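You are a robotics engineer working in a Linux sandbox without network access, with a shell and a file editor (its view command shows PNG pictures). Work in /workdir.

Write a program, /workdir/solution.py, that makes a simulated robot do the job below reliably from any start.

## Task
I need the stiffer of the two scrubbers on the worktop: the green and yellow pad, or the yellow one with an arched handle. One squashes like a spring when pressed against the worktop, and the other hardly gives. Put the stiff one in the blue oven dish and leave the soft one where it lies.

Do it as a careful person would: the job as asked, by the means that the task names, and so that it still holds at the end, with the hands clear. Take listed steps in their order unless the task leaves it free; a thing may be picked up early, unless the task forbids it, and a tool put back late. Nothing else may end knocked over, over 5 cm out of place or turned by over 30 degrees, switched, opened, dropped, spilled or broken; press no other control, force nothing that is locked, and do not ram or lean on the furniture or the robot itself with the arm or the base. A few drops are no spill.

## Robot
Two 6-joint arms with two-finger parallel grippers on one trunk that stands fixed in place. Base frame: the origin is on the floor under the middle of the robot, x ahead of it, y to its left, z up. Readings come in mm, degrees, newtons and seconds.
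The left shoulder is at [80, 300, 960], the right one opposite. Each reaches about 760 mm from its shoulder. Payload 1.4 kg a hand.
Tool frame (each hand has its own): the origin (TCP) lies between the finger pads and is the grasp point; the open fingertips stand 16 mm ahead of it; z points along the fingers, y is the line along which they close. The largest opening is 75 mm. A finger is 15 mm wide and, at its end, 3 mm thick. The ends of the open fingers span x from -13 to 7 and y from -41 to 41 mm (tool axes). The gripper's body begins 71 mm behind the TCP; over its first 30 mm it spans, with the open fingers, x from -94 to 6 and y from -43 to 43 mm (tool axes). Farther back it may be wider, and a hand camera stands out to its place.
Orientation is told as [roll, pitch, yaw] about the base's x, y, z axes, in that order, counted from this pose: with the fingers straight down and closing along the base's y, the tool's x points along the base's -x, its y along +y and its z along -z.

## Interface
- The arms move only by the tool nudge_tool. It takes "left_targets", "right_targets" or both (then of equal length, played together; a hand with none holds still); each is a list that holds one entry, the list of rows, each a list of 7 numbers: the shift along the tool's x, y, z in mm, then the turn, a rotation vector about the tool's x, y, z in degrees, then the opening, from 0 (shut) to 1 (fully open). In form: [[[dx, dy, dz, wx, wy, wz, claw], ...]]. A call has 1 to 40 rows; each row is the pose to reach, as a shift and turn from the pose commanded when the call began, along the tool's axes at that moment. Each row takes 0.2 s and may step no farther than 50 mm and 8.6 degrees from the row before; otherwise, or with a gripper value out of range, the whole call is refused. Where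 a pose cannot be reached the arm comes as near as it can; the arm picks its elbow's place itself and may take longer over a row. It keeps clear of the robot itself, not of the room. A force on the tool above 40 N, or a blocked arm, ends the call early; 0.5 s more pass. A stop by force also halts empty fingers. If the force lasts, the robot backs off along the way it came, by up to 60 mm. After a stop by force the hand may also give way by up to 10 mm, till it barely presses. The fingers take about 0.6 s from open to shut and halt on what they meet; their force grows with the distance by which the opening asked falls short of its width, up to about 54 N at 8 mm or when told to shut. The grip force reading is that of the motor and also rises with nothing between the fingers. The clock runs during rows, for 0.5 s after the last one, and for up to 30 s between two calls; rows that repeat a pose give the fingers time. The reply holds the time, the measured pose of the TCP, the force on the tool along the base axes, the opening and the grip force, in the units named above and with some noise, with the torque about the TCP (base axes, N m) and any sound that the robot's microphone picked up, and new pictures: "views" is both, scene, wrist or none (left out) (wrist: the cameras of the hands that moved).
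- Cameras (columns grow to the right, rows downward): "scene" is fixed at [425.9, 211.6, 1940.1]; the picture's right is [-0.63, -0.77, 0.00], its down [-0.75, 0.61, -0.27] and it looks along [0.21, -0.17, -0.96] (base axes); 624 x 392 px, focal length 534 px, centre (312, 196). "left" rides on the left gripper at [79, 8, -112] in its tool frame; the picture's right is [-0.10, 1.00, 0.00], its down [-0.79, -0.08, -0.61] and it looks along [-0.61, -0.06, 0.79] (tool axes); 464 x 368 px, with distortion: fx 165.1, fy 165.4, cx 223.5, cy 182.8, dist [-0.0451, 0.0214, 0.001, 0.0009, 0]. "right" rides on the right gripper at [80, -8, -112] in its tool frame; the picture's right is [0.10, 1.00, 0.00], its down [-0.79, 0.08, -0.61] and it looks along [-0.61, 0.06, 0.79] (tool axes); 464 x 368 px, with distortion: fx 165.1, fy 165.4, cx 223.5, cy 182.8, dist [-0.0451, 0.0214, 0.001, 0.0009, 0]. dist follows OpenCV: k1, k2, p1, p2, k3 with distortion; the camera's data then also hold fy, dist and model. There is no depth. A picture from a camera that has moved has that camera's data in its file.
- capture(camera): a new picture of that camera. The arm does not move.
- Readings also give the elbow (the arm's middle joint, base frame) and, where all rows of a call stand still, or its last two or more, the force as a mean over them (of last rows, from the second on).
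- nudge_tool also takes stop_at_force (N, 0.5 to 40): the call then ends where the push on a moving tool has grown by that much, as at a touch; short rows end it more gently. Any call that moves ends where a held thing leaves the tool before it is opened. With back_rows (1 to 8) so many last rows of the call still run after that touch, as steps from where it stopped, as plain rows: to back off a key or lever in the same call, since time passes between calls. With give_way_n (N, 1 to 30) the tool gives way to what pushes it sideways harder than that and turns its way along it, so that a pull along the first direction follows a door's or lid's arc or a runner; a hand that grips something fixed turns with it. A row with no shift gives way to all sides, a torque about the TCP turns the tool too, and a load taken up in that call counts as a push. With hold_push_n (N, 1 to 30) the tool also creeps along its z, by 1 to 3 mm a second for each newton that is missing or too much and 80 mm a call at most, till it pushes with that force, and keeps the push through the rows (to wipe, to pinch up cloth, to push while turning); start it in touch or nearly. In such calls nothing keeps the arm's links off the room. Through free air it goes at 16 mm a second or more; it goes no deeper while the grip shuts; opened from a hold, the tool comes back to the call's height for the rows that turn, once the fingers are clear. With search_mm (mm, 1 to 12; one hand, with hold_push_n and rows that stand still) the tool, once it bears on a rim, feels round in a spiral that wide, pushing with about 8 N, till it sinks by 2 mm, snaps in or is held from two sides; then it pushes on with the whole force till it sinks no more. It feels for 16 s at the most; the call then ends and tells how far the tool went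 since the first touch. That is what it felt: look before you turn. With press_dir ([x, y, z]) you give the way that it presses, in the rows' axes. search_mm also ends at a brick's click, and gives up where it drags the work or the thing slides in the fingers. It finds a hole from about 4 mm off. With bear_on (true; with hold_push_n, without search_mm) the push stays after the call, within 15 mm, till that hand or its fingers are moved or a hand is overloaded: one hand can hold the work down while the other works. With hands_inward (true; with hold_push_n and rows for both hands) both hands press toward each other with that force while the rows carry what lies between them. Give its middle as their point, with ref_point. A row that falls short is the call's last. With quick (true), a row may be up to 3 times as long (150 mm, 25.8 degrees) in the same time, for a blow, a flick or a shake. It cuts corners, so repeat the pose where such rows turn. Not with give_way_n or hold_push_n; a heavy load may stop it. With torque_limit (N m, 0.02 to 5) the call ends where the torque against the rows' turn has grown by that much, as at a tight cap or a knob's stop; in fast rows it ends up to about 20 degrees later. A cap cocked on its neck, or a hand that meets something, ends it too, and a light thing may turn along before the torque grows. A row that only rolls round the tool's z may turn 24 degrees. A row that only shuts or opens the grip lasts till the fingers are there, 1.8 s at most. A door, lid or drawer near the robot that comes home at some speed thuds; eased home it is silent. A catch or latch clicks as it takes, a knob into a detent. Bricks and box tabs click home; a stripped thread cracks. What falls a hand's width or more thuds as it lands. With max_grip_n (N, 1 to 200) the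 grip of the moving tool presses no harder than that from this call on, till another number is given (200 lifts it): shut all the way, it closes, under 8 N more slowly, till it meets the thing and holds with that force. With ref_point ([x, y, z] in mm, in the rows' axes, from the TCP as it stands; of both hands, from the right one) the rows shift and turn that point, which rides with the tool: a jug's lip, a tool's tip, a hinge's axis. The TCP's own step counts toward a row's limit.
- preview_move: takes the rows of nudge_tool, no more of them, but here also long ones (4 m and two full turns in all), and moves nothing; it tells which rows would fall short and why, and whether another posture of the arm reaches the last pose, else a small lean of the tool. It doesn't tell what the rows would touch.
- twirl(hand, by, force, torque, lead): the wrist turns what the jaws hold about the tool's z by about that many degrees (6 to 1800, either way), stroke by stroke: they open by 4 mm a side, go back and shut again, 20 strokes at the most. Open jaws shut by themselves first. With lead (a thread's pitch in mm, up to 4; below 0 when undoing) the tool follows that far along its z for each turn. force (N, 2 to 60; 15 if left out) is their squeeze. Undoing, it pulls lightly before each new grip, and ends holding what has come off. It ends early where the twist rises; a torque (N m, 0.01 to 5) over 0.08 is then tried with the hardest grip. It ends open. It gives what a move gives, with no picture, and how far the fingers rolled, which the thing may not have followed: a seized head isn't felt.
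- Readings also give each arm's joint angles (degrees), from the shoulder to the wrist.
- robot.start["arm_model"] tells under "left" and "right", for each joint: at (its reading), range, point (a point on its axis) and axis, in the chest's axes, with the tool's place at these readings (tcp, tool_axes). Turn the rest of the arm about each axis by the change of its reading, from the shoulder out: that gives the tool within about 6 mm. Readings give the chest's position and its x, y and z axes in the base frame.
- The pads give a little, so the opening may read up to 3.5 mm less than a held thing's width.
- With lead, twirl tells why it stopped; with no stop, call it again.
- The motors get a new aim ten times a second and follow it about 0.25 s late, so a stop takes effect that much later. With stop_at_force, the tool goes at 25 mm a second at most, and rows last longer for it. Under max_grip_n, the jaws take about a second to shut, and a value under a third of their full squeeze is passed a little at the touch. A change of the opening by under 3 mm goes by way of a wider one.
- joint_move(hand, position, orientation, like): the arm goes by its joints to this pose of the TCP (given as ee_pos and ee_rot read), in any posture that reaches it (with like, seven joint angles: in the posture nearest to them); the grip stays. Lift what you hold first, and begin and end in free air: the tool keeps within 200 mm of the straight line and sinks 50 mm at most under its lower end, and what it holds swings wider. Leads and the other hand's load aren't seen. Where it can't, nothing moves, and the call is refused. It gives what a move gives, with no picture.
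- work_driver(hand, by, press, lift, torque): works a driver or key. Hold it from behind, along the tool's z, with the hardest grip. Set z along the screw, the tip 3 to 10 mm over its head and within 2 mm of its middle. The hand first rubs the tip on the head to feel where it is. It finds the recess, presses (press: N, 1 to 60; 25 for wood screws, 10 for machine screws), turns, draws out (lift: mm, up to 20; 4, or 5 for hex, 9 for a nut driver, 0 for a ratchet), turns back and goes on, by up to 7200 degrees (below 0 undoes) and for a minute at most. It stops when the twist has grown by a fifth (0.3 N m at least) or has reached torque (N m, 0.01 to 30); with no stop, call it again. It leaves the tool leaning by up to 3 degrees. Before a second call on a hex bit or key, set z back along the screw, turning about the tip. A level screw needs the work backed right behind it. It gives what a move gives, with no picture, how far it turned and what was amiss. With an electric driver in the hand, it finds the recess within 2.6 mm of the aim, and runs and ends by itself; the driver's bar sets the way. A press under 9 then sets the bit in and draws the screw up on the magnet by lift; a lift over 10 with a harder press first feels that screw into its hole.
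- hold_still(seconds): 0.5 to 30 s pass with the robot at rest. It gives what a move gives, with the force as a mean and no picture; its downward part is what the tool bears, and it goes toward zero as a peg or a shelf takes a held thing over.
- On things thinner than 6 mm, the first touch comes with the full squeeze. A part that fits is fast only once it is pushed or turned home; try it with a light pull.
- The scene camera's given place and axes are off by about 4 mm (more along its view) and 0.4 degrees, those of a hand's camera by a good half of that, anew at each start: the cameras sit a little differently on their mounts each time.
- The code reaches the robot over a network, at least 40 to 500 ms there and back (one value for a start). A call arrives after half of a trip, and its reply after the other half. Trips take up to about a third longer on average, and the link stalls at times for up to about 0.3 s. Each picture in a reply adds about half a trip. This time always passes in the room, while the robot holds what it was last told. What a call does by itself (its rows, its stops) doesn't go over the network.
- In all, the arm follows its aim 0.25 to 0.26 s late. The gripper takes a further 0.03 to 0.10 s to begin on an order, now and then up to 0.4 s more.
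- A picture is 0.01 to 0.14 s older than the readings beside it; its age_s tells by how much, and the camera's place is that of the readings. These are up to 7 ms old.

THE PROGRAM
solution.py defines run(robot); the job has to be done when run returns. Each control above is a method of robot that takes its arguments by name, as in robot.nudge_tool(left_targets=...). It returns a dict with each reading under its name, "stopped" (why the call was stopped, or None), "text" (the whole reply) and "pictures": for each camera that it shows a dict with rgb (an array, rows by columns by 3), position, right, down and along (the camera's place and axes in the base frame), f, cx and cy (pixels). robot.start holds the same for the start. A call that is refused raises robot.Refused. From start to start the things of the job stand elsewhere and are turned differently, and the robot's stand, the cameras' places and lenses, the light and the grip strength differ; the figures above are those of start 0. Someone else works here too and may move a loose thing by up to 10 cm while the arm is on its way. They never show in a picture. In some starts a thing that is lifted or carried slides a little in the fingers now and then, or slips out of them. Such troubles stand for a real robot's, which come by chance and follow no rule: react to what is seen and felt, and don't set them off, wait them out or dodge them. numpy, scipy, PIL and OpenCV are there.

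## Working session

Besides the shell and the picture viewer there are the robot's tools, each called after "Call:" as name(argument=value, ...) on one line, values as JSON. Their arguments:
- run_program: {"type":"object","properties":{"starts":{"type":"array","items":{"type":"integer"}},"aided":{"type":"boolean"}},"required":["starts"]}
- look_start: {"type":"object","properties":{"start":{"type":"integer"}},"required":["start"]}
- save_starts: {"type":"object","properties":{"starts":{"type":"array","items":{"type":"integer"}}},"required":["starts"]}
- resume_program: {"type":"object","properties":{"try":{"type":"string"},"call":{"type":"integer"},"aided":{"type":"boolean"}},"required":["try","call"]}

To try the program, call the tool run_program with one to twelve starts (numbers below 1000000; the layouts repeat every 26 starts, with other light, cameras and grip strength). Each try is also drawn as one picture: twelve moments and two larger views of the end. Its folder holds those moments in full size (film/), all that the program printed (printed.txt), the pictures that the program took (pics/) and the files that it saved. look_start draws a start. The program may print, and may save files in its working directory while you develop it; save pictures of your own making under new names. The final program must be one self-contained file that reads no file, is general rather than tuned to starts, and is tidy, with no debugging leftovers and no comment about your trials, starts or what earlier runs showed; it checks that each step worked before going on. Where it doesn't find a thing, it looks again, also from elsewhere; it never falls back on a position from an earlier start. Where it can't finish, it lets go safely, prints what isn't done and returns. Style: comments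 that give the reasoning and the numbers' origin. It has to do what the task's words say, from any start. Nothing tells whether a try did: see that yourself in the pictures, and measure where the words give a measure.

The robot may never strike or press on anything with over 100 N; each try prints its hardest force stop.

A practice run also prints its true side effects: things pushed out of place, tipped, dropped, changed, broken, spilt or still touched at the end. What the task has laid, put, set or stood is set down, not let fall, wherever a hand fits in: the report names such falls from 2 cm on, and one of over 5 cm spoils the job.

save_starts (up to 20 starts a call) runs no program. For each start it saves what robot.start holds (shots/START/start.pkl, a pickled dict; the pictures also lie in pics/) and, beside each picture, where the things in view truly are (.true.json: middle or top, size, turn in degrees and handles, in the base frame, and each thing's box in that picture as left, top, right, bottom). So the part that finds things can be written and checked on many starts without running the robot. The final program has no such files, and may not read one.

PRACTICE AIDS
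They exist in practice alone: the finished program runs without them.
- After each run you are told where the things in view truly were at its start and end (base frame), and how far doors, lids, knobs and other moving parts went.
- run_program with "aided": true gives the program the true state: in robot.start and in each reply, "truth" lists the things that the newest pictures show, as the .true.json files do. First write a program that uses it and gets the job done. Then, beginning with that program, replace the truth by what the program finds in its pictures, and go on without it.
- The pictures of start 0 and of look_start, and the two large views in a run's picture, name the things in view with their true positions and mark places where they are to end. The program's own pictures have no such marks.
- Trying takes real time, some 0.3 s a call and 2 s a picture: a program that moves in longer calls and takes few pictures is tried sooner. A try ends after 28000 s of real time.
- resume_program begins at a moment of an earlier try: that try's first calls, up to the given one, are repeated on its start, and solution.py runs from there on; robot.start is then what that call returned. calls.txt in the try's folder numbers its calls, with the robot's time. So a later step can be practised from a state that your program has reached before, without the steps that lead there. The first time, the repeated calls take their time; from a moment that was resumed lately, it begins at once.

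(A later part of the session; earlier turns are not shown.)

```bash
cd /workdir && cat src/4_vision.py src/5_room.py
```

```text
# ---------------------------------------------------------------- seeing

# A colour is the share by which its channels exceed the others. Each level is half
# of what the thing reaches, so that a blurred edge is cut at its middle.
COLOUR_LEVEL = {"yellow": 0.24, "green": 0.12, "blue": 0.25}
GOOD_MATCH = 0.62  # share of an outline that has to lie on an edge of its colour
FULL_MATCH = 0.86  # nearly all of it: a brush that has fallen over fits its upright outline less well

# How far a thing may be from where a fit starts: turns about x, y, z, then shifts.
ON_WORKTOP = np.array([0.01, 0.01, 20, 60, 60, 0.01])
FALLEN = np.array([10, 10, 10, 30, 30, 30])
HAND_ERROR = np.array([3.5, 3.5, 3.5, 8, 8, 8])  # the hand is not quite where it is read


class View:
    """A picture with its camera; the robot's balls tell which pixels it hides."""

    def __init__(self, picture, balls=None):
        rgb = np.asarray(picture["rgb"], np.float32)
        # The bright, pale pixels are worktop and walls: take their colour cast out.
        top = rgb.max(-1)
        pale = (top >= np.median(top)) & (top < 250) & (rgb.min(-1) > 0.75 * top)
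        cast = np.median(rgb[pale], axis=0) if pale.any() else np.ones(3)
        self.rgb = (rgb * cast.mean() / cast).astype(np.float32)
        self.shape = self.rgb.shape[:2]
        self.eye = np.asarray(picture["position"], float)
        self.axes = np.array([picture[axis] for axis in ("right", "down", "along")], float)
        self.focal = np.array([picture["f"], picture.get("fy", picture["f"])])
        self.centre = np.array([picture["cx"], picture["cy"]]) - 0.5  # pixel middles
        self.bend = np.asarray(picture.get("dist", np.zeros(5)), float)
        self.fields = {}
        hidden = np.zeros(self.shape, np.uint8)
        for ball in () if balls is None else balls:
            depth = (ball[:3] - self.eye) @ self.axes[2]
            if depth > ball[3] + 20:
                middle = np.round(self.pixels(ball[:3])).astype(int)
                cv2.circle(hidden, middle, int(self.focal[0] * ball[3] / depth) + 5, 1, -1)
        self.hidden = hidden > 0

    def pixels(self, points):
        seen = (points - self.eye) @ self.axes.T
        depth = np.maximum(seen[..., 2], 5)
        x, y = (np.clip(seen[..., k] / depth, -3, 3) for k in (0, 1))
        k1, k2, p1, p2, k3 = self.bend
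        r2 = x * x + y * y
        gain = 1 + r2 * (k1 + r2 * (k2 + r2 * k3))
        bent = [x * gain + 2 * p1 * x * y + p2 * (r2 + 2 * x * x),
                y * gain + 2 * p2 * x * y + p1 * (r2 + 2 * y * y)]
        return np.stack(bent, -1) * self.focal + self.centre

    def on_level(self, pixel, z):
        """The point at height z that a pixel shows, or None if its ray misses."""
        flat = (np.asarray(pixel, float) - self.centre) / self.focal
        flat = cv2.undistortPoints(flat.reshape(1, 1, 2), np.eye(3), self.bend).ravel()
        ray = np.r_[flat, 1] @ self.axes
        reach = (z - self.eye[2]) / min(ray[2], -1e-6)
        return self.eye + reach * ray if 0 < reach < 2500 else None

    def sample(self, image, pixels, outside):
        return ndimage.map_coordinates(image, np.moveaxis(pixels[..., ::-1], -1, 0),
                                       order=1, cval=outside)

    def field(self, colour):
        """A colour's mask, the signed distance from its edge, and where the robot or dish hides it."""
        if colour not in self.fields:
            red, green, blue = np.moveaxis(self.rgb, -1, 0)
            excess = {"yellow": np.minimum(red, green) - blue,
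                      "green": green - np.maximum(red, blue),
                      "blue": blue - np.maximum(red, green)}[colour]
            tint = excess / (self.rgb.max(-1) + 12)
            if colour == "blue":  # the rim is a line under a pixel wide: count it threefold
                tint += 2 * cv2.morphologyEx(tint, cv2.MORPH_TOPHAT, np.ones((4, 4)))
            fine = (cv2.resize(tint, None, fx=2, fy=2) > COLOUR_LEVEL[colour]).astype(np.uint8)
            signed = (cv2.distanceTransform(1 - fine, cv2.DIST_L2, 5)
                      - cv2.distanceTransform(fine, cv2.DIST_L2, 5) + fine - 0.5)
            distance = cv2.resize(np.clip(signed / 2, -50, 50).astype(np.float32),
                                  self.shape[::-1], interpolation=cv2.INTER_AREA)
            mask = tint > COLOUR_LEVEL[colour]
            hidden = self.hidden
            if colour != "blue":  # solid blue only: the lens gives yellow edges a blue fringe
                hidden = hidden | ndimage.binary_opening(self.field("blue")[0], np.ones((4, 4)))
            unknown = ndimage.binary_dilation(hidden & ~mask, iterations=2)
            self.fields[colour] = mask, distance, unknown.astype(np.float32)
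        return self.fields[colour]

    def covered(self, pose, clouds):
        """The pixels that convex clouds of points cover."""
        shape = np.zeros(self.shape, np.uint8)
        for cloud in clouds:
            corners = np.round(self.pixels(place(pose, cloud))).astype(np.int32)
            cv2.fillConvexPoly(shape, cv2.convexHull(corners), 1)
        return shape > 0

    def outline(self, thing, pose):
        """Points of a thing on its outline, in its own frame, with outward pixel normals."""
        from_below = (self.eye - pose[:3, 3]) @ pose[:3, 2] < 20
        hulls = []
        for piece in (*thing.pieces, *(thing.skirt if from_below else ())):
            flat = self.pixels(place(pose, piece))
            order = cv2.convexHull(flat.astype(np.float32), returnPoints=False)[:, 0]
            hulls.append((piece[order], flat[order], np.roll(flat[order], -1, 0) - flat[order]))
        points, normals = [], []
        for own, (corners, flat, sides) in enumerate(hulls[:len(thing.pieces)]):
            lengths = np.linalg.norm(sides, axis=1) + 1e-9
            ends = np.cumsum(lengths)
            along = np.arange(0.5, ends[-1], max(2.0, ends[-1] / 200))  # every other pixel
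            side = np.searchsorted(ends, along)
            share = 1 - ((ends[side] - along) / lengths[side])[:, None]
            normal = (sides[:, ::-1] * [1, -1] / lengths[:, None])[side]
            beyond = flat[side] + share * sides[side] + 0.7 * normal
            free = np.ones(len(side), bool)
            for other, (_, starts, ways) in enumerate(hulls):
                if other != own:
                    off = beyond[:, None] - starts
                    free &= (ways[:, 0] * off[..., 1] < ways[:, 1] * off[..., 0]).any(1)
            spots = corners[side] * (1 - share) + np.roll(corners, -1, 0)[side] * share
            points.append(spots[free])
            normals.append(normal[free])
        return np.vstack(points), np.vstack(normals)

    def slide(self, thing, pose, span):
        """The pixel shift that best lays an outline on its colour, and how well."""
        points, normals = self.outline(thing, pose)
        flat = self.pixels(place(pose, points))
        if len(flat) < 10:
            return np.zeros(2), 0.0
        inner, outer = (np.round(flat + way * normals).astype(int) for way in (-1.5, 2.5))
        low = np.minimum(inner.min(0), outer.min(0))
        size = np.minimum(np.maximum(inner.max(0), outer.max(0)) - low + 1, 1200)
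        stencil = np.zeros(size[::-1], np.float32)
        for spots, sign in ((inner, 1), (outer, -1)):
            np.add.at(stencil, tuple(np.minimum(spots - low, size - 1).T[::-1]), sign / len(flat))
        soft = cv2.GaussianBlur(self.field(thing.colour)[0].astype(np.float32), (0, 0), 1.5)
        window = cv2.warpAffine(soft, np.c_[np.eye(2), span - low], size + 2 * span)
        scores = cv2.matchTemplate(window, stencil, cv2.TM_CCORR)
        _, best, _, where = cv2.minMaxLoc(scores)
        return np.array(where, float) - span, best

    def fit(self, thing, guess, spread, pivot, span):
        """Turn a thing about pivot and shift it till its outline lies on its colour.

        Gives the pose and the share of the outline that matches. A turn or shift
        by its spread costs as much as a pixel's misfit at one point.
        """
        _, distance, unknown = self.field(thing.colour)

        def moved(change):
            return about(pivot, change[:3], change[3:]) @ guess

        def linear(change):
            points, _ = self.outline(thing, moved(change))
            placed = place(moved(change), points)
            flat = self.pixels(placed)
            rates = [(self.pixels(place(moved(change + 0.1 * unit), points)) - flat) / 0.1
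                     for unit in np.eye(6)]
            # An edge is uncertain by a pixel, and by a millimetre of the thing's shape.
            blur = np.maximum(1, self.focal[0] / np.maximum((placed - self.eye) @ self.axes[2], 20))
            return flat, np.stack(rates, -1), self.sample(unknown, flat, 1) < 0.01, blur

        stiffness = np.diag(spread ** -2.0)
        shift, score = self.slide(thing, guess, span)
        if score <= 0:
            return guess, 0.0
        flat, rates, _, _ = linear(np.zeros(6))
        rates = rates.reshape(-1, 6)
        change = np.linalg.solve(rates.T @ rates / len(flat) + stiffness,
                                 rates.T @ np.tile(shift, len(flat)) / len(flat))
        for tolerance in (12, 9, 6, 4, 3, 2.5, 2, 1.5, 1.2, 1, 1):  # in blurs; beyond: outliers
            flat, rates, known, blur = linear(change)
            misfit = self.sample(distance, flat, 0) / blur
            uphill = np.stack([self.sample(distance, flat + half, 0)
                               - self.sample(distance, flat - half, 0) for half in np.eye(2) / 2], -1)
            weights = 0.3 * known / (1 + (misfit / tolerance) ** 2) ** 2  # neighbours share errors
            slopes = np.einsum("ni,nij->nj", uphill, rates) / blur[:, None]
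            change -= np.linalg.solve((slopes.T * weights) @ slopes + stiffness,
                                      slopes.T @ (weights * misfit) + stiffness @ change)
        flat, _, known, blur = linear(change)
        match = np.exp(-(self.sample(distance, flat, 0) / blur / 2) ** 2)[known].sum()
        return moved(change), match / max(known.sum(), 0.45 * len(flat), 30)

    def close_fit(self, thing, guess, pivot):
        """Fit a thing near a hand, where it may have been turned or tipped by the jaws."""
        best = (guess, 0.0)
        for spin in np.r_[[[0, 0, 0]], np.eye(3), -np.eye(3)] * 16:
            pose, _ = self.fit(thing, about(pivot, guess[:3, :3] @ spin) @ guess, HAND_ERROR, pivot, 40)
            pose, match = self.fit(thing, pose, HAND_ERROR, pivot, 1)
            if match > best[1] + 0.03:
                best = pose, match
            if match > FULL_MATCH:
                break
        return best

    def search(self, thing, spread=ON_WORKTOP):
        """The pose in which a thing best seems to stand on the worktop, or None, and its match."""
        mask = self.field(thing.colour)[0]
        body = np.vstack(thing.pieces)
        cores = cv2.morphologyEx(mask.astype(np.uint8), cv2.MORPH_OPEN, np.ones((3, 3)))
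        _, _, stats, middles = cv2.connectedComponentsWithStats(cores)
        trials = []
        for blob in 1 + np.argsort(-stats[1:, cv2.CC_STAT_AREA])[:3]:
            spot = self.on_level(middles[blob], WORKTOP_Z + body[:, 2].mean())
            if spot is None:
                continue
            # A blob may be just one end of the thing, so it is sought that far around.
            depth = max((spot - self.eye) @ self.axes[2], 100)
            span = int(min(1.2 * self.focal[0] * body[:, 0].max() / depth, 150))
            for yaw in range(0, thing.symmetry, 6):
                shift, score = self.slide(thing, standing(spot[0], spot[1], yaw), span)
                there = self.on_level(middles[blob] + shift, spot[2])
                if there is not None:
                    trials.append((score, standing(there[0], there[1], yaw)))
        trials.sort(key=lambda trial: -trial[0])
        fits = [self.fit(thing, guess, spread, guess[:3, 3], 12) for _, guess in trials[:8]]
        return max(fits, key=lambda fit: fit[1], default=(None, 0))

    def worth(self, thing, pose, match):
        """A fit's match, less by as much as its shape fails to fill its patch of colour."""
        mask, _, unknown = self.field(thing.colour)
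        labels = ndimage.label(mask)[0]
        shape = self.covered(pose, thing.pieces) & (unknown == 0)
        patch = np.isin(labels, labels[shape & mask])
        return match * ((shape & patch).sum() / max((shape | patch).sum(), 1)) ** 2

    def search_fallen(self, thing, rough):
        """Poses that a thing may have fallen into, the likeliest first, from a rough upright one.

        There are several, as one picture from above tells little of tilt and height.
        """
        body = np.vstack(thing.pieces).mean(0)
        middle = place(rough, body[None])[0]
        fits = []
        for end, pitch, roll in itertools.product((0, 180), (-25, 0, 25), (0, -40, 40, -85, 85, -110, 110)):
            axes = turn("ZYX", yaw_of(rough) + end + np.arange(-18, 19, 6), pitch, roll)
            guess = max(make_pose(middle - axes @ body, axes), key=lambda pose: self.slide(thing, pose, 20)[1])
            fits.append(self.fit(thing, guess, FALLEN, middle, 20))
        fits.sort(key=lambda fit: -self.worth(thing, *fit))
        return [pose for pose, _ in fits] if max(match for _, match in fits) > GOOD_MATCH else []


def agreed_pose(thing, guesses, scene, close, error):
    """Of the guesses, refined in a hand's close view, the one that the scene bears out best.

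    The hand tells tilt and height; the scene camera is the better judge of the rest.
    The error leads from the frame of that hand's readings to the scene's.
    """
    middle = place(guesses[0], thing.hull).mean(0)
    best = (0.0, guesses[0])
    for guess in guesses:
        pose, _ = close.fit(thing, np.linalg.inv(error) @ guess, FALLEN, middle, 50)
        pose, match = close.fit(thing, pose, FALLEN, middle, 1)
        if match < GOOD_MATCH:
            continue
        pose = error @ pose
        flat = thing.put_down(pose)
        if tilt_between(pose, flat) < 11 and thing.lowest(pose) < WORKTOP_Z + 32:
            pose = flat  # within the hand's own error of resting on the worktop
        placed, confirmed = scene.fit(thing, pose, ON_WORKTOP, middle, 20)
        worth = match * (0.1 + scene.worth(thing, placed, confirmed))
        if worth > best[0]:
            best = worth, placed if confirmed > GOOD_MATCH else pose
    say('closely', thing.name, best[0], best[1], euler(best[1]), thing.lowest(best[1])) #DEV
    return best[1]


# ---------------------------------------------------------------- the room

CELL = 5.0
MAP_X, MAP_Y = np.arange(280, 1000, CELL), np.arange(-700, 700, CELL)  # all the arms can reach
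CLUTTER_HEIGHT = 110.0  # one picture gives no heights: take everything as tall as the jars


class Room:
    """The worktop's front edge, the job's things and the clutter round them."""

    def __init__(self, view, poses):
        self.poses = dict(poses)
        self.cells = np.stack(np.meshgrid(MAP_X, MAP_Y, WORKTOP_Z, indexing="ij"), -1)[:, :, 0]
        pixels = view.pixels(self.cells)
        grey = cv2.GaussianBlur(view.rgb.mean(-1), (0, 0), 0.8) + 5
        ours = np.any([view.covered(pose, [np.vstack([thing.hull, *thing.pieces])])
                       for thing, pose in poses.items()], axis=0)
        ours = ndimage.binary_dilation(ours, iterations=6)  # with their bristles and shadows
        known = view.sample((ours | view.hidden).astype(float), pixels, 1) < 0.5
        self.edge = self.find_edge(view.sample(grey, pixels, 0), known)

        # Shadows are smooth slopes; things have sharp edges, or a colour.
        shade = np.log(grey)
        sharp = np.hypot(*np.gradient(shade - cv2.medianBlur(shade, 5))) > 0.012
        sharp &= np.hypot(*np.gradient(shade)) > 0.04
        sharp |= np.hypot(*np.gradient(shade)) > 0.1
        coloured = np.ptp(view.rgb, axis=-1) > 0.3 * grey
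        busy = (view.sample((sharp | coloured).astype(float), pixels, 0) > 0.3) & known
        busy &= self.from_edge(self.cells) > 20
        busy |= ndimage.binary_closing(busy, iterations=2)
        labels, _ = ndimage.label(busy)
        busy &= (np.bincount(labels.ravel()) > 16)[labels]  # under 20 x 20 mm it is grain
        busy = ndimage.binary_fill_holes(busy) & known
        self.clutter = np.minimum(ndimage.distance_transform_edt(~busy) * CELL, 300)
        self.seen = view.sample(view.hidden.astype(float), pixels, 1) < 0.5

    def find_edge(self, grey, known):
        """The line x = a + b y at which the bright worktop ends toward the robot."""
        nearest = min(pose[0, 3] for pose in self.poses.values())
        bright = np.percentile(grey[known & (self.cells[..., 0] > nearest)], 30)
        votes = np.where(known, np.clip(grey / bright, 0.6, 0.95) - 0.8, 0)
        rows, columns = np.indices(votes.shape)
        best = (-np.inf, None)
        for slope in np.arange(-0.2, 0.201, 0.01):
            sheared = ndimage.map_coordinates(votes, [rows + slope * MAP_Y / CELL, columns], order=1)
            step = ndimage.correlate1d(sheared.sum(1), [-1, -1, -2, -2, 0, 2, 2, 1, 1])
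            step[MAP_X > nearest + 20] = -np.inf
            best = max(best, (step.max(), (MAP_X[step.argmax()], slope)))
        return best[1]

    def without(self, thing):
        """The room once a thing has been taken away."""
        room = copy.copy(self)
        room.poses = {other: pose for other, pose in self.poses.items() if other is not thing}
        return room

    def from_edge(self, points):
        return points[..., 0] - self.edge[0] - self.edge[1] * points[..., 1]

    def look_up(self, table, points):
        where = [(points[..., 0] - MAP_X[0]) / CELL, (points[..., 1] - MAP_Y[0]) / CELL]
        return ndimage.map_coordinates(table.astype(float), where, order=1, mode="nearest")

    def from_thing(self, thing, points):
        """Distance from one of the job's things; for the dish, from its wall and handles."""
        local = place(np.linalg.inv(self.poses[thing]), points)
        distances = [box_distance(local, middle, np.array(half)) for middle, half in thing.boxes]
        if thing is DISH:
            wall = np.abs(inside_dish(self.poses[DISH], points) + 3) - 3
            over = local[..., 2] - DISH_HEIGHT
            distances.append(np.where(over > 0, np.hypot(np.maximum(wall, 0), over), wall))
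        return np.min(distances, axis=0)

    def from_obstacles(self, points, without=()):
        """Distance from the clutter and the job's things."""
        over = np.maximum(points[..., 2] - WORKTOP_Z - CLUTTER_HEIGHT, 0)
        return np.min([np.hypot(self.look_up(self.clutter, points), over)]
                      + [self.from_thing(thing, points) for thing in self.poses
                         if thing not in without], axis=0)

    def from_worktop(self, points):
        return np.hypot(np.maximum(-self.from_edge(points), 0),
                        np.maximum(points[..., 2] - WORKTOP_Z, 0))

    def clearance(self, hand, poses, opening, target=None):
        """The gap between an arm and the room at each tool pose.

        The slim ends of the fingers may come near the target and the worktop, as they must.
        The hand's camera guides it round the target, which is worth 10 mm.
        """
        balls = arm_balls(hand, poses, opening)
        points, radius = balls[..., :3], balls[..., 3]
        gaps = self.from_worktop(points)
        if target is not None:
            gaps = np.minimum(gaps, self.from_thing(target, points) + 10)
        gaps = np.where(radius < 9, np.inf, gaps)
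        return (np.minimum(gaps, self.from_obstacles(points, [target])) - radius).min(-1)
```

```bash
cd /workdir && cat src/6_plans.py
```

```text
# ---------------------------------------------------------------- planning
# Most of the worktop lies beyond the reach of fingers that point straight down, so
# every grip and resting place is chosen from many by a cost: about 1 for each
# thing that makes it less sure, and infinite where it cannot be done.

LEAST_SLACK = 7.0   # degrees that a planned pose leaves for corrections
STAND_OFF = 60.0    # from here the hand looks before it closes in; the fingertips are clear
LOW = 30.0          # a carried thing's height over the worktop, where nothing is in its way
RELAY_COST = 2.0    # of setting down and gripping anew


@dataclass
class Holds:
    """Ways to hold a thing: tool poses in its frame, with their costs."""
    poses: np.ndarray
    costs: np.ndarray
    widths: tuple   # openings that the gripper may read with a good hold
    twists: tuple   # turns that the closing jaws may give the thing
    opening: float  # with which the jaws close in
    release: float  # opening at which the thing is free


def hold_poses(along, across, height, end, lean, cant):
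    """Jaws across a thing's length; the fingers lean along it to one end, and are canted about it."""
    points = np.stack(np.broadcast_arrays(along, across, height), -1)
    return make_pose(points, turn("X", cant) @ leaning(end, lean))


def pad_holds():
    """The pad fits the jaws only across its width; the tips stay over the worktop."""
    along, end, lean, cant = grid([-20, 0, 20], [0, 180], [0, 15, 27, 37, 45], [-10, 0, 10])
    costs = (along / 30) ** 2 + (cant / 10) ** 2 + (lean / 50) ** 2
    return Holds(hold_poses(along, 0, 26, end, lean, cant), costs, (15, 68), (0,),
                 FULL_OPENING, FULL_OPENING)


def top_holds():
    """On the brush's handle from above. Canted by over 20 degrees, the jaws would roll it."""
    along, end, lean, cant = grid([-57, -42, -24, -8, 6, 18, 28, 42], [0, 180],
                                  [0, 15, 27, 37, 45, 52, 58, 64], [-20, -10, 0, 10, 20])
    height = np.interp(along, [-57, -42, 28, 42], [68, 73, 73, 66])  # the loop's corners are lower
    costs = ((along + 8) / 40) ** 2 + (cant / 20) ** 2 + 0.5 * (lean / 50) ** 4
    return Holds(hold_poses(along, 0, height, end, lean, cant), costs, (20, 36),
                 (0, -14, 14, -27, 27, -38, 38), FULL_OPENING, 58)


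def side_holds():
    """On the handle from either side, with one finger in the loop's 30 mm gap."""
    along, end, lean, cant, side = grid([-24, -8, 6], [0, 180], [0, 15, 27, 37, 45, 52],
                                        [70, 80, 90, 100], [-1, 1])
    costs = ((along + 8) / 40) ** 2 + ((cant - 83) / 12) ** 2 + 0.5 * (lean / 50) ** 4
    return Holds(hold_poses(along, -7 * side, 74, end, lean, side * cant), costs, (12, 26),
                 (0, -12, 12, -22, 22), 42, 42)


def holds_for(thing, posture):
    """The kinds of hold for a thing that rests so: the usual one, then any for longer reach."""
    if thing is PAD:
        return [pad_holds()]
    return [top_holds(), side_holds()] if posture[2, 2] > 0.5 else [side_holds()]


def shortfall(value, wanted, least, most=2.0):
    """A cost that grows from 0 at the wanted value to its most at the least one allowed."""
    share = np.maximum(wanted - value, 0) / (wanted - least)
    return np.where(value < least, np.inf, most * share ** 2)


def outward(hand, pose):
    way = (pose[..., :3, 3] - ARM_BASE[hand]) * [1, 1, 0]
    return way / np.linalg.norm(way, axis=-1, keepdims=True)


def tool_costs(room, hand, tools, opening, lift, costs=0.0, without=None):
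    """The cost of taking each tool pose and of rising from it by lift."""
    raised = shifted(tools, lift * (UP - 0.3 * outward(hand, tools)))
    costs = costs + shortfall(slack(joints_for(hand, tools)), 18, LEAST_SLACK)
    costs += shortfall(slack(joints_for(hand, raised)), 12, LEAST_SLACK - 2)
    able = np.isfinite(costs)
    if able.any():
        # The hand's place is uncertain by about 10 mm, so narrower gaps cost dear.
        costs[able] += shortfall(room.clearance(hand, tools[able], opening, without), 28, 4, most=5)
    return costs


def dish_rests(room, thing, posture):
    """Resting poses on the dish's floor, and their costs."""
    dish = room.poses[DISH]
    rests = dish @ standing(*grid(np.arange(-60, 61, 20), np.arange(-36, 37, 12),
                                  np.arange(0, 360, 12)), z=DISH_FLOOR_HEIGHT) @ posture
    costs = shortfall(inside_dish(dish, place(rests, thing.hull)).min(-1), 32, 12)
    return rests[np.isfinite(costs)], costs[np.isfinite(costs)]


def relay_rests(room, thing, posture):
    """Resting poses on free worktop between the arms, and their costs."""
    rests = standing(*grid(np.arange(400, 701, 20), np.arange(-160, 161, 20),
                           np.arange(0, 360, 15))) @ posture
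    points = place(rests, thing.hull)
    costs = (shortfall(room.from_obstacles(points, [thing]).min(-1), 40, 15)
             + shortfall(room.from_edge(points).min(-1), 30, 0)
             + shortfall(room.from_edge(rests[:, :3, 3]), 130, 50, most=3))
    costs[room.look_up(room.seen, points).min(-1) < 0.5] = np.inf
    return rests[np.isfinite(costs)], costs[np.isfinite(costs)]


def stand_offs(hand, tool):
    """Poses above a grip in the plane of its jaws, ever more slanted toward the arm's base."""
    jaws = tool[:3, 1]
    if abs(jaws[2]) > 0.7:  # one finger lies over the other: draw straight back
        return [shifted(tool, -STAND_OFF * tool[:3, 2])]
    along = np.cross(jaws, UP) / np.linalg.norm(np.cross(jaws, UP))
    back = -along * np.sign(along @ outward(hand, tool))
    return [shifted(tool, STAND_OFF * (UP - jaws * jaws[2] + slope * back)) for slope in (0.2, 0.5, 0.9, 1.3)]


def in_sight(tool, points):
    """The share of the points that lie within 50 degrees of the hand camera's axis."""
    rays = place(np.linalg.inv(tool), points) - HAND_CAMERA_AT
    return np.mean(rays @ HAND_CAMERA_ALONG > np.cos(np.radians(50)) * np.linalg.norm(rays, axis=1))


def approach(room, hand, tool, opening, target):
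    """The steepest stand-off that shows the target and has a free way to the tool pose, or None."""
    for start in stand_offs(hand, tool):
        way = trace([start, tool])
        gaps = room.clearance(hand, way, opening, target)
        if (slack(joints_for(hand, way)).min() >= LEAST_SLACK - 1 and gaps.min() >= min(gaps[-1], 13) - 3
                and (target is None
                     or in_sight(start, place(room.poses[target], np.vstack(target.pieces))) > 0.75)):
            return start
    return None


@dataclass
class Route:
    """A held thing's poses from where it lies, by the corners of its way, to where it is set down."""
    start: np.ndarray
    corners: list
    rest: np.ndarray

    def free(self, room, hand, thing, hold):
        """Whether it is in reach, clear of everything, and over the worktop all the way."""
        # At its very start the thing may lie on something, and near both ends be close to it.
        ends = np.array([between(self.start, self.corners[0], 25 / apart(self.start, self.corners[0])[0]),
                         self.rest])
        poses = trace([ends[0], *self.corners, self.rest])
        if slack(joints_for(hand, poses @ hold)).min() < LEAST_SLACK - 3:
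            return False
        gaps = room.from_obstacles(place(poses, thing.hull), [thing]).min(-1)
        to_ends = np.linalg.norm(poses[:, None, :3, 3] - ends[:, :3, 3], axis=-1)
        wanted = np.minimum((gaps[[0, -1]] - 4 + 0.1 * to_ends).min(-1), 17)
        return ((gaps >= wanted).all()
                and room.from_edge(poses[:, :3, 3]).min() >= min(40, room.from_edge(self.start[:3, 3]) - 1)
                and room.without(thing).clearance(hand, poses @ hold, 30).min() >= 0)

    def exposure(self, room):
        """How badly a slip may end: from higher a thing bounces farther, and may go over the edge."""
        middles = trace([self.start, *self.corners, self.rest])[:, :3, 3]
        nearness = 100 / np.maximum(room.from_edge(middles), 20)
        return ((middles[:, 2] - WORKTOP_Z) ** 2 * (1 + nearness ** 2)).sum()


def plain_routes(hand, start, rest):
    """Up, across and down, the lowest first; rising toward the arm's base asks less reach."""
    heights = ((LOW, LOW), (LOW, 80), (55, 55), (55, 80), (85, 80), (135, 80), (135, 130))
    for (first, last), draw_in, draw_out in itertools.product(heights, (0, 0.3, 0.6), (0, 0.3)):
        yield Route(start, [shifted(start, first * (UP - draw_in * outward(hand, start))),
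                            shifted(rest, last * (UP - draw_out * outward(hand, rest)))], rest)


def low_routes(plain):
    """Routes that stay low for a share of a plain one, and bend away from the worktop's edge."""
    top = max(corner[2, 3] for corner in plain.corners)
    for share, inward in itertools.product(np.arange(0, 0.7, 0.1), (0, 30, 60, 90)):
        spot = shifted(between(plain.start, plain.rest, share), [inward, 0, 0])
        corners = [shifted(plain.start, LOW * UP), shifted(spot, LOW * UP),
                   shifted(spot, (top - spot[2, 3]) * UP), plain.corners[-1]]
        if top > spot[2, 3] + LOW + 15 and apart(*corners[:2])[0] > 20:
            yield Route(plain.start, corners, plain.rest)


class Rests:
    """Everywhere that a thing may be set down, and what is left to do from there."""

    def __init__(self, room, thing, former):
        posture = thing.posture(room.poses[thing])
        self.room, self.thing, self.kinds = room, thing, holds_for(thing, posture)
        self.holds = holds = self.kinds[0]
        in_dish, dish_costs = dish_rests(room, thing, posture)
        on_top, top_costs = relay_rests(room, thing, posture)
        for pose in (room.poses[thing], *former):  # nothing is gained where it has lain before
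            top_costs[np.abs(place(on_top - pose, thing.hull)).max((1, 2)) < 30] = np.inf
        onward = 12 + np.abs(on_top[:, 1, 3]) / 100  # failing all else, bring it toward the middle
        for hand in HANDS:
            ending = holds.costs + (dish_costs[:, None] + self.tool_costs(
                hand, in_dish, holds.poses, holds.release, 80)).min(0)
            usable = np.isfinite(ending)
            regrips = self.tool_costs(hand, on_top, holds.poses[usable], holds.opening, 55)
            onward = np.minimum(onward, (regrips + ending[usable]).min(1, initial=np.inf))
        self.poses = np.r_[in_dish, on_top]
        self.final = np.arange(len(self.poses)) < len(in_dish)
        self.costs = np.r_[dish_costs, top_costs + onward + RELAY_COST]

    def tool_costs(self, hand, rests, holds, opening, lift):
        return tool_costs(self.room.without(self.thing), hand, rests[:, None] @ holds, opening, lift)

    def costs_with(self, hand, holds):
        """The cost of each rest with each hold."""
        return self.costs[:, None] + np.vstack([
            self.tool_costs(hand, self.poses[self.final == final], holds, self.holds.release, lift)
            for final, lift in ((True, 80), (False, 30))])

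    def routes(self, hand, hold, start, costs, tries):
        """Free routes for a held thing to the cheapest rests, where the hand can also draw back."""
        for index in np.argsort(costs)[:tries]:
            rest = self.poses[index]
            if np.isfinite(costs[index]) and approach(self.room.without(self.thing), hand, rest @ hold,
                                                      self.holds.release, None) is not None:
                free = (route for route in plain_routes(hand, start, rest)
                        if route.free(self.room, hand, self.thing, hold))
                yield from itertools.islice(free, 1)

    def best_route(self, hand, hold, start):
        """The least exposed route to the best rest that can be reached, or None."""
        costs = self.costs_with(hand, hold[None])[:, 0]
        plain = next(self.routes(hand, hold, start, costs, 80), None)
        if plain is None:
            return None
        routes = sorted([plain, *low_routes(plain)], key=lambda route: route.exposure(self.room))
        return next(route for route in routes if route.free(self.room, hand, self.thing, hold))


@dataclass
class Pick:
    hand: str
    kind: Holds
    grip: np.ndarray       # the tool's pose round the thing
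    stand_off: np.ndarray  # where it closes in from
    hold: np.ndarray       # the tool in the thing's frame once the jaws have shut


def picks(rests, holds, failed):
    """Grips from which the thing can be brought on toward the dish, the surest first."""
    room, thing = rests.room, rests.thing
    pose = room.poses[thing]
    pivots = make_pose(place(pose, holds.poses[:, :3, 3]))[:, None]
    twists = make_pose(rotation=turn("Z", holds.twists))
    starts = pivots @ twists @ np.linalg.inv(pivots) @ pose  # by hold and twist
    # A thing that swings against another as the jaws turn it rolls over instead.
    gaps = room.from_obstacles(place(starts, thing.hull), [thing]).min(-1)
    twisting = (np.array(holds.twists) / 22) ** 2 + np.where(gaps < np.minimum(gaps[:, :1], 18), np.inf, 0)
    tools = starts @ holds.poses[:, None]
    own_costs = holds.costs[:, None] + twisting
    for grip in failed:  # rather try another grip than one that has failed here
        own_costs += 1.5 * (np.abs(place(tools - grip, HAND_BALLS[:, :3])).max((2, 3)) < 20)
    options = []
    for hand in HANDS:
        taking = tool_costs(room, hand, tools, holds.opening, 30, own_costs, thing)
        usable = np.flatnonzero(np.isfinite(taking.min(1)))
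        for index, costs in zip(usable, rests.costs_with(hand, holds.poses[usable]).T):
            start = starts[index, taking[index].argmin()]
            options.append((taking[index].min() + costs.min(), hand, holds.poses[index], start, costs))
    for cost, hand, hold, start, costs in sorted(options, key=lambda option: option[0]):
        stand_off = approach(room, hand, start @ hold, holds.opening, thing)
        if stand_off is not None and any(rests.routes(hand, hold, start, costs, 12)):
            pick = Pick(hand, holds, start @ hold, stand_off, hold)
            pick.cost, pick.hold, pick.start = cost, hold, start #DEV
            yield pick


def best_pick(rests, failed):
    return next((pick for holds in rests.kinds for pick in picks(rests, holds, failed)), None)


def cheapest(options):
    """The hand and tool pose of the option with the least cost, or None if none can be done."""
    cost, hand, tool = min(options, key=lambda option: option[0])
    say('cheapest', cost) #DEV
    return (hand, tool) if np.isfinite(cost) else None


FINGERTIP = np.array([0.0, 0.0, 17.0])  # of the shut fingers, in the tool frame


def pad_touch(room):
    """The hand and pose at which shut fingertips best touch the pad's top, or None."""
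    if PAD not in room.poses:
        return None
    along, across, aside, lean, roll = grid([-22, 0, 22], [-12, 0, 12], [-24, -12, 0, 12, 24],
                                            np.arange(20, 63, 6), [-105, -90, -60, 0, 60, 90, 105])
    spots = place(room.poses[PAD], np.stack(np.broadcast_arrays(along, across, 32), -1))
    options = []
    for hand in HANDS:
        axes = leaning(heading(outward(hand, room.poses[PAD])) + aside, lean, roll)
        tools = make_pose(spots - axes @ FINGERTIP, axes)
        costs = (along / 30) ** 2 + (across / 12) ** 2 + (lean / 50) ** 2 + (roll / 150) ** 2
        costs += shortfall(slack(joints_for(hand, tools)), 18, LEAST_SLACK)
        # The hand has to stay clear when the pad squashes, by up to 20 of its 32 mm.
        costs = tool_costs(room, hand, shifted(tools, -20 * UP), 0, 70, costs, PAD)
        options.append((costs.min(), hand, tools[costs.argmin()]))
    return cheapest(options)


def viewpoint(room, point):
    """The hand and tool pose from which its camera best looks down on a point, or None."""
    back, height, lean = grid([0, 45, 90, 135], [100, 140], [15, 30, 45])
    options = []
    for hand in HANDS:
        way = outward(hand, make_pose(point))
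        tools = make_pose(point + np.outer(height, UP) - np.outer(back, way), leaning(heading(way), lean))
        costs = tool_costs(room, hand, tools, FULL_OPENING, 0, (back + height + 2 * lean) / 100)
        options.append((costs.min(), hand, tools[costs.argmin()]))
    return cheapest(options)


def free_way(room, hand, start, goal, opening):
    """Tool poses that take an empty hand over everything from start to goal, and if they do.

    The joints move evenly, which keeps each pose in reach; the shoulder lifts the arm on the way.
    """
    first, last = joints_for(hand, start), joints_for(hand, goal)
    wanted = min(25, room.clearance(hand, np.array([start, goal]), opening).min() - 3)
    lift = np.eye(6)[1]
    for rise, fall in sorted(itertools.product((0, 7, 14, 24), repeat=2), key=sum):
        corners = [first, first - rise * lift, last - fall * lift, last]
        joints = np.vstack([np.linspace(a, b, int(np.abs(b - a).max() / 1.5) + 2)
                            for a, b in zip(corners, corners[1:])])
        poses = pose_for(hand, joints)
        if room.clearance(hand, poses, opening).min() >= wanted:
            return poses, True
    return poses, False
```

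```bash
cd /workdir && cat src/7_arm.py src/9_dev.py src/9_force.py
```

```text
# ---------------------------------------------------------------- moving

# The most mm in a 0.2 s row: in free air, with a thing in the hand, and close to things.
FREE_STEP, CARRY_STEP, NEAR_STEP = 40.0, 20.0, 12.0
MOST_ROWS = 40                     # in one call
MOST_LAG = np.array([54.0, 9.0])   # a tool that ends 60 mm or 10 degrees short counts as blocked
FRICTION_LAG = 14.0                # the joints' friction alone holds the tool back by up to this
LIGHT_PUSH = 0.4                   # share of the firm push that takes up the play and the friction
MOVED = 30.0                       # scene camera and hand disagree by less than this about a place
STRAIGHTEST = 8.0                  # the elbow's least bend in a command, so that it stays in reach


def within_reach(hand, pose):
    """The pose, tipped about the line of the jaws by as little as its reach asks."""
    tipped = pose @ make_pose(rotation=turn("Y", [0, 1.5, -1.5, 3, -3, 4.5, -4.5, 6, -6]))
    left = np.minimum(slack(joints_for(hand, tipped)), LEAST_SLACK - 1)
    return tipped[left.argmax()]


def within_range(joints):
    short = np.maximum(STRAIGHTEST - joints[..., 2:3], 0)
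    return np.clip(joints + short * [0, -0.5, 1, -0.5, 0, 0], JOINT_LOW + 1, JOINT_HIGH - 1)


class Arm:
    """One arm: where it is read to be, where it was last told to be, and its error."""

    def __init__(self, robot, hand):
        self.robot, self.hand = robot, hand
        self.read(robot.start)
        self.aim, self.jaws = self.pose, FULL_OPENING
        self.tilt, self.drift = np.eye(4), np.zeros(3)

    def read(self, reply):
        axes = Rotation.from_euler("xyz", reply[f"{self.hand}_ee_rot"], degrees=True).as_matrix()
        self.pose = make_pose(reply[f"{self.hand}_ee_pos"], axes @ FINGERS_DOWN)
        self.joints = joints_for(self.hand, self.pose)
        self.width = reply[f"{self.hand}_gripper_width"]
        self.reply = reply #DEV

    def calibrate(self, seen, known):
        """Learn the readings' error from a thing that the hand sees where the room's map does not.

        Tilt and height ride with the tool. The rest is mostly the scene camera's, and stays put.
        """
        level = make_pose(np.r_[seen[:2, 3], known[2, 3]],
                          turn("Z", yaw_of(seen) - yaw_of(known)) @ known[:3, :3])
        self.tilt = np.linalg.inv(self.pose) @ level @ np.linalg.inv(seen) @ self.pose
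        self.drift = (known - level)[:3, 3]

    def true_pose(self):
        return shifted(self.pose @ self.tilt, self.drift)

    def reading_for(self, pose):
        return within_reach(self.hand, shifted(pose, -self.drift) @ np.linalg.inv(self.tilt))

    def send(self, poses):
        """Play one row for each pose; a call that ends early is a setback."""
        rows = [[*map(float, np.r_[difference(self.aim, pose)]), self.jaws / FULL_OPENING]
                for pose in poses]
        try:
            reply = self.robot.nudge_tool(**{f"{self.hand}_targets": [rows]})
        except self.robot.Refused as refusal:
            raise Setback(f"the {self.hand} arm refused a move: {refusal}") from refusal
        self.read(reply)
        self.aim = poses[-1]
        LOG.append(('send', self.hand, self.aim, self.jaws, reply)) #DEV
        trouble = reply["stopped"] or next((key for key in reply if "out of reach" in key), None)
        if trouble:
            self.aim = self.pose  # the robot now holds the pose at which it ended
            raise Setback(f"the {self.hand} arm {trouble}")

    def follow(self, poses, step=NEAR_STEP, dwell=1):
        """Go through the poses, easing in and out so that the soft arm does not swing."""
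        path = np.array([self.aim, *poses])
        lengths = np.array([apart(a, b) for a, b in zip(path, path[1:])]) / [step, 7.0]
        ends = np.r_[0, np.cumsum(lengths.sum(1) + 1e-9)]
        count = int(1.5 * ends[-1]) + 1  # the easing's top speed is 1.5 times its mean
        time = np.r_[np.arange(1, count + 1) / count, np.ones(dwell)]
        along = np.interp(ends[-1] * time ** 2 * (3 - 2 * time), ends, np.arange(len(ends)))
        legs = np.minimum(along.astype(int), len(path) - 2)
        rows = np.array([between(path[leg], path[leg + 1], at - leg) for leg, at in zip(legs, along)])
        rows = pose_for(self.hand, within_range(joints_for(self.hand, rows)))
        rows = trace([self.aim, *rows], 48, 8.3)[1:]  # a row may step 50 mm and 8.6 degrees
        for first in range(0, len(rows), MOST_ROWS):
            self.send(rows[first:first + MOST_ROWS])

    def bend_to(self, joints, step=NEAR_STEP, dwell=1):
        """Aim the joints evenly at the given angles."""
        joints = np.linspace(joints_for(self.hand, self.aim), within_range(joints), 5)
        self.follow(pose_for(self.hand, joints[1:]), step, dwell)

    def leading(self, goal):
        """Joint angles that lie beyond a goal by what friction and load now hold them back."""
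        return within_range(joints_for(self.hand, goal)) + joints_for(self.hand, self.aim) - self.joints

    def settle(self, goal, tolerance, load=0.0):
        """Correct the aim till the tool is at the goal; a load may add so many mm of lag."""
        for _ in range(6):
            distance, angle = apart(self.pose, goal)
            if distance < tolerance and angle < tolerance:
                return
            if self.lag() > 2 * FRICTION_LAG + load:
                raise Setback(f"something is in the {self.hand} hand's way")
            self.bend_to(self.leading(goal))

    def lag(self):
        return apart(self.pose, self.aim)[0]

    def set_jaws(self, opening):
        if opening != self.jaws:
            self.jaws = opening
            self.send([self.aim] * 4)  # they take 0.6 s, and may start 0.4 s late

    def push(self, joints, share):
        """Bear straight down on what holds the tool at these angles; gives the force.

        The share is that of the hardest push which the arm does not take for being
        blocked. Aiming straight below would also shove outward, as the joints give unevenly.
        """
        newton = joint_give(self.hand, joints, -UP)
        lag = np.array(apart(pose_for(self.hand, joints), pose_for(self.hand, joints + newton)))
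        self.bend_to(joints + newton * share * (MOST_LAG / lag).min(), 2 * NEAR_STEP, dwell=3)
        return self.lag() / lag[0]

    def press(self, joints):
        """The give of what holds the tool at about these angles, from a light to a firm push."""
        light = self.push(joints, LIGHT_PUSH)
        joints, height = self.joints, self.pose[2, 3]
        firm = self.push(joints, 1)
        give = (height - self.pose[2, 3]) / max(firm - light, 0.5)
        say('press', light, firm, height - self.pose[2, 3], give) #DEV
        self.bend_to(joints, 2 * NEAR_STEP)
        return give

    def lower(self, goal):
        """Bring a held thing down till it is borne; gives how far over the goal that is."""
        self.follow([between(goal, self.pose, 0.25), goal])
        joints = joints_for(self.hand, goal)
        for _ in range(4):
            self.push(joints, 0.6)
            if self.lag() > 1.5 * FRICTION_LAG:
                break
            joints = self.joints
        say('lowered', self.pose[:3, 3] - goal[:3, 3], self.lag()) #DEV
        return self.pose[2, 3] - goal[2, 3]

    def view(self):
        picture = self.robot.capture(camera=self.hand)["pictures"][self.hand]
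        LOG.append(('view', self.hand, self.pose, self.width, picture)) #DEV
        return View(picture, hand_balls(self.pose, self.width))

    def sight(self, thing, guess):
        """Where the hand's camera sees a thing, in the frame of the readings."""
        pose, match = self.view().close_fit(thing, guess, self.pose[:3, 3])
        LOG.append(('fit', thing.name, guess, pose, match)) #DEV
        say('sight', thing.name, match, pose, *difference(guess, pose)) #DEV
        top = np.array([[0, 0, thing.hull[:, 2].max()]])
        if match < GOOD_MATCH or np.linalg.norm(place(pose - guess, top)) > MOVED:
            raise Setback(f"the {thing.name} is not where it was")
        return pose


import pickle #DEV
LOG = [] #DEV
def say(*parts): #DEV
    out = [] #DEV
    for p in parts: #DEV
        if isinstance(p, np.ndarray) and p.shape == (4, 4): p = np.r_[p[:3, 3], yaw_of(p)] #DEV
        if isinstance(p, (np.ndarray, list, tuple)): p = '[' + ' '.join(f'{v:.1f}' for v in np.ravel(p)) + ']' #DEV
        out.append(f'{p:.2f}' if isinstance(p, (float, np.floating)) else str(p)) #DEV
    LOG.append(('say', ' '.join(out))) #DEV
def describe(r, thing, p): #DEV
    z = p.hold[:3, 2]; lean = np.degrees(np.arcsin(z[0])); cant = np.degrees(np.arctan2(z[1], -z[2])) #DEV
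    tw = (yaw_of(p.start) - yaw_of(r.poses[thing]) + 180) % 360 - 180 #DEV
    return f"{p.hand[0]} c{p.cost:.1f} s{p.hold[0,3]:.0f} t{lean:.0f} b{cant:.0f} w{tw:.0f}" #DEV
def dump(): #DEV
    pickle.dump(LOG, open('log.pkl', 'wb')) #DEV
    open('say.txt', 'w').write('\n'.join(e[1] for e in LOG if e[0] == 'say') + '\n') #DEV

def euler(p): #DEV
    return Rotation.from_matrix(p[:3, :3]).as_euler('ZYX', degrees=True)[1:] #DEV
FORCE = {} #DEV
def forced_miss(job, thing, pose, match): #DEV
    return (None, 0) if thing.name in FORCE.get('miss', ()) else (pose, match) #DEV
def forced_stiff(stiff): #DEV
    return PAD if FORCE.get('pad') else stiff #DEV
def forced_drop(grasp, route, corner): #DEV
    mode = FORCE.get('drop'); final = route.rest[2, 3] - grasp.thing.put_down(route.rest)[2, 3] > 3 #DEV
    if not mode or FORCE.get('dropped') or corner is not route.corners[-2] or (mode == 'rim' and not final): return #DEV
    FORCE['dropped'] = True; arm = grasp.arm #DEV
    rng = np.random.default_rng(int(abs(corner[1, 3]) * 1000)) #DEV
    if mode == 'rim': #DEV
        way = trace(route.corners[-2:], 3) #DEV
        depth = np.array([inside_dish(FORCE['job'].room.poses[DISH], p[None, :3, 3])[0] for p in way]) #DEV
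        pose = way[np.argmax(depth > rng.uniform(-35, 35))] #DEV
    else: #DEV
        opts = [corner @ about(np.array([0, 0, 73.]), [s * 48, 0, 0]) for s in (1, -1)] #DEV
        pose = max(opts, key=lambda p: slack(joints_for(arm.hand, p @ grasp.hold))) #DEV
    arm.follow([pose_for(arm.hand, arm.leading(grasp.reading_for(pose)))], dwell=2) #DEV
    arm.set_jaws(FULL_OPENING) #DEV
    raise Setback('FORCED DROP') #DEV
_init = Job.__init__ #DEV
def _new(self, robot): _init(self, robot); FORCE['job'] = self #DEV
Job.__init__ = _new #DEV
```

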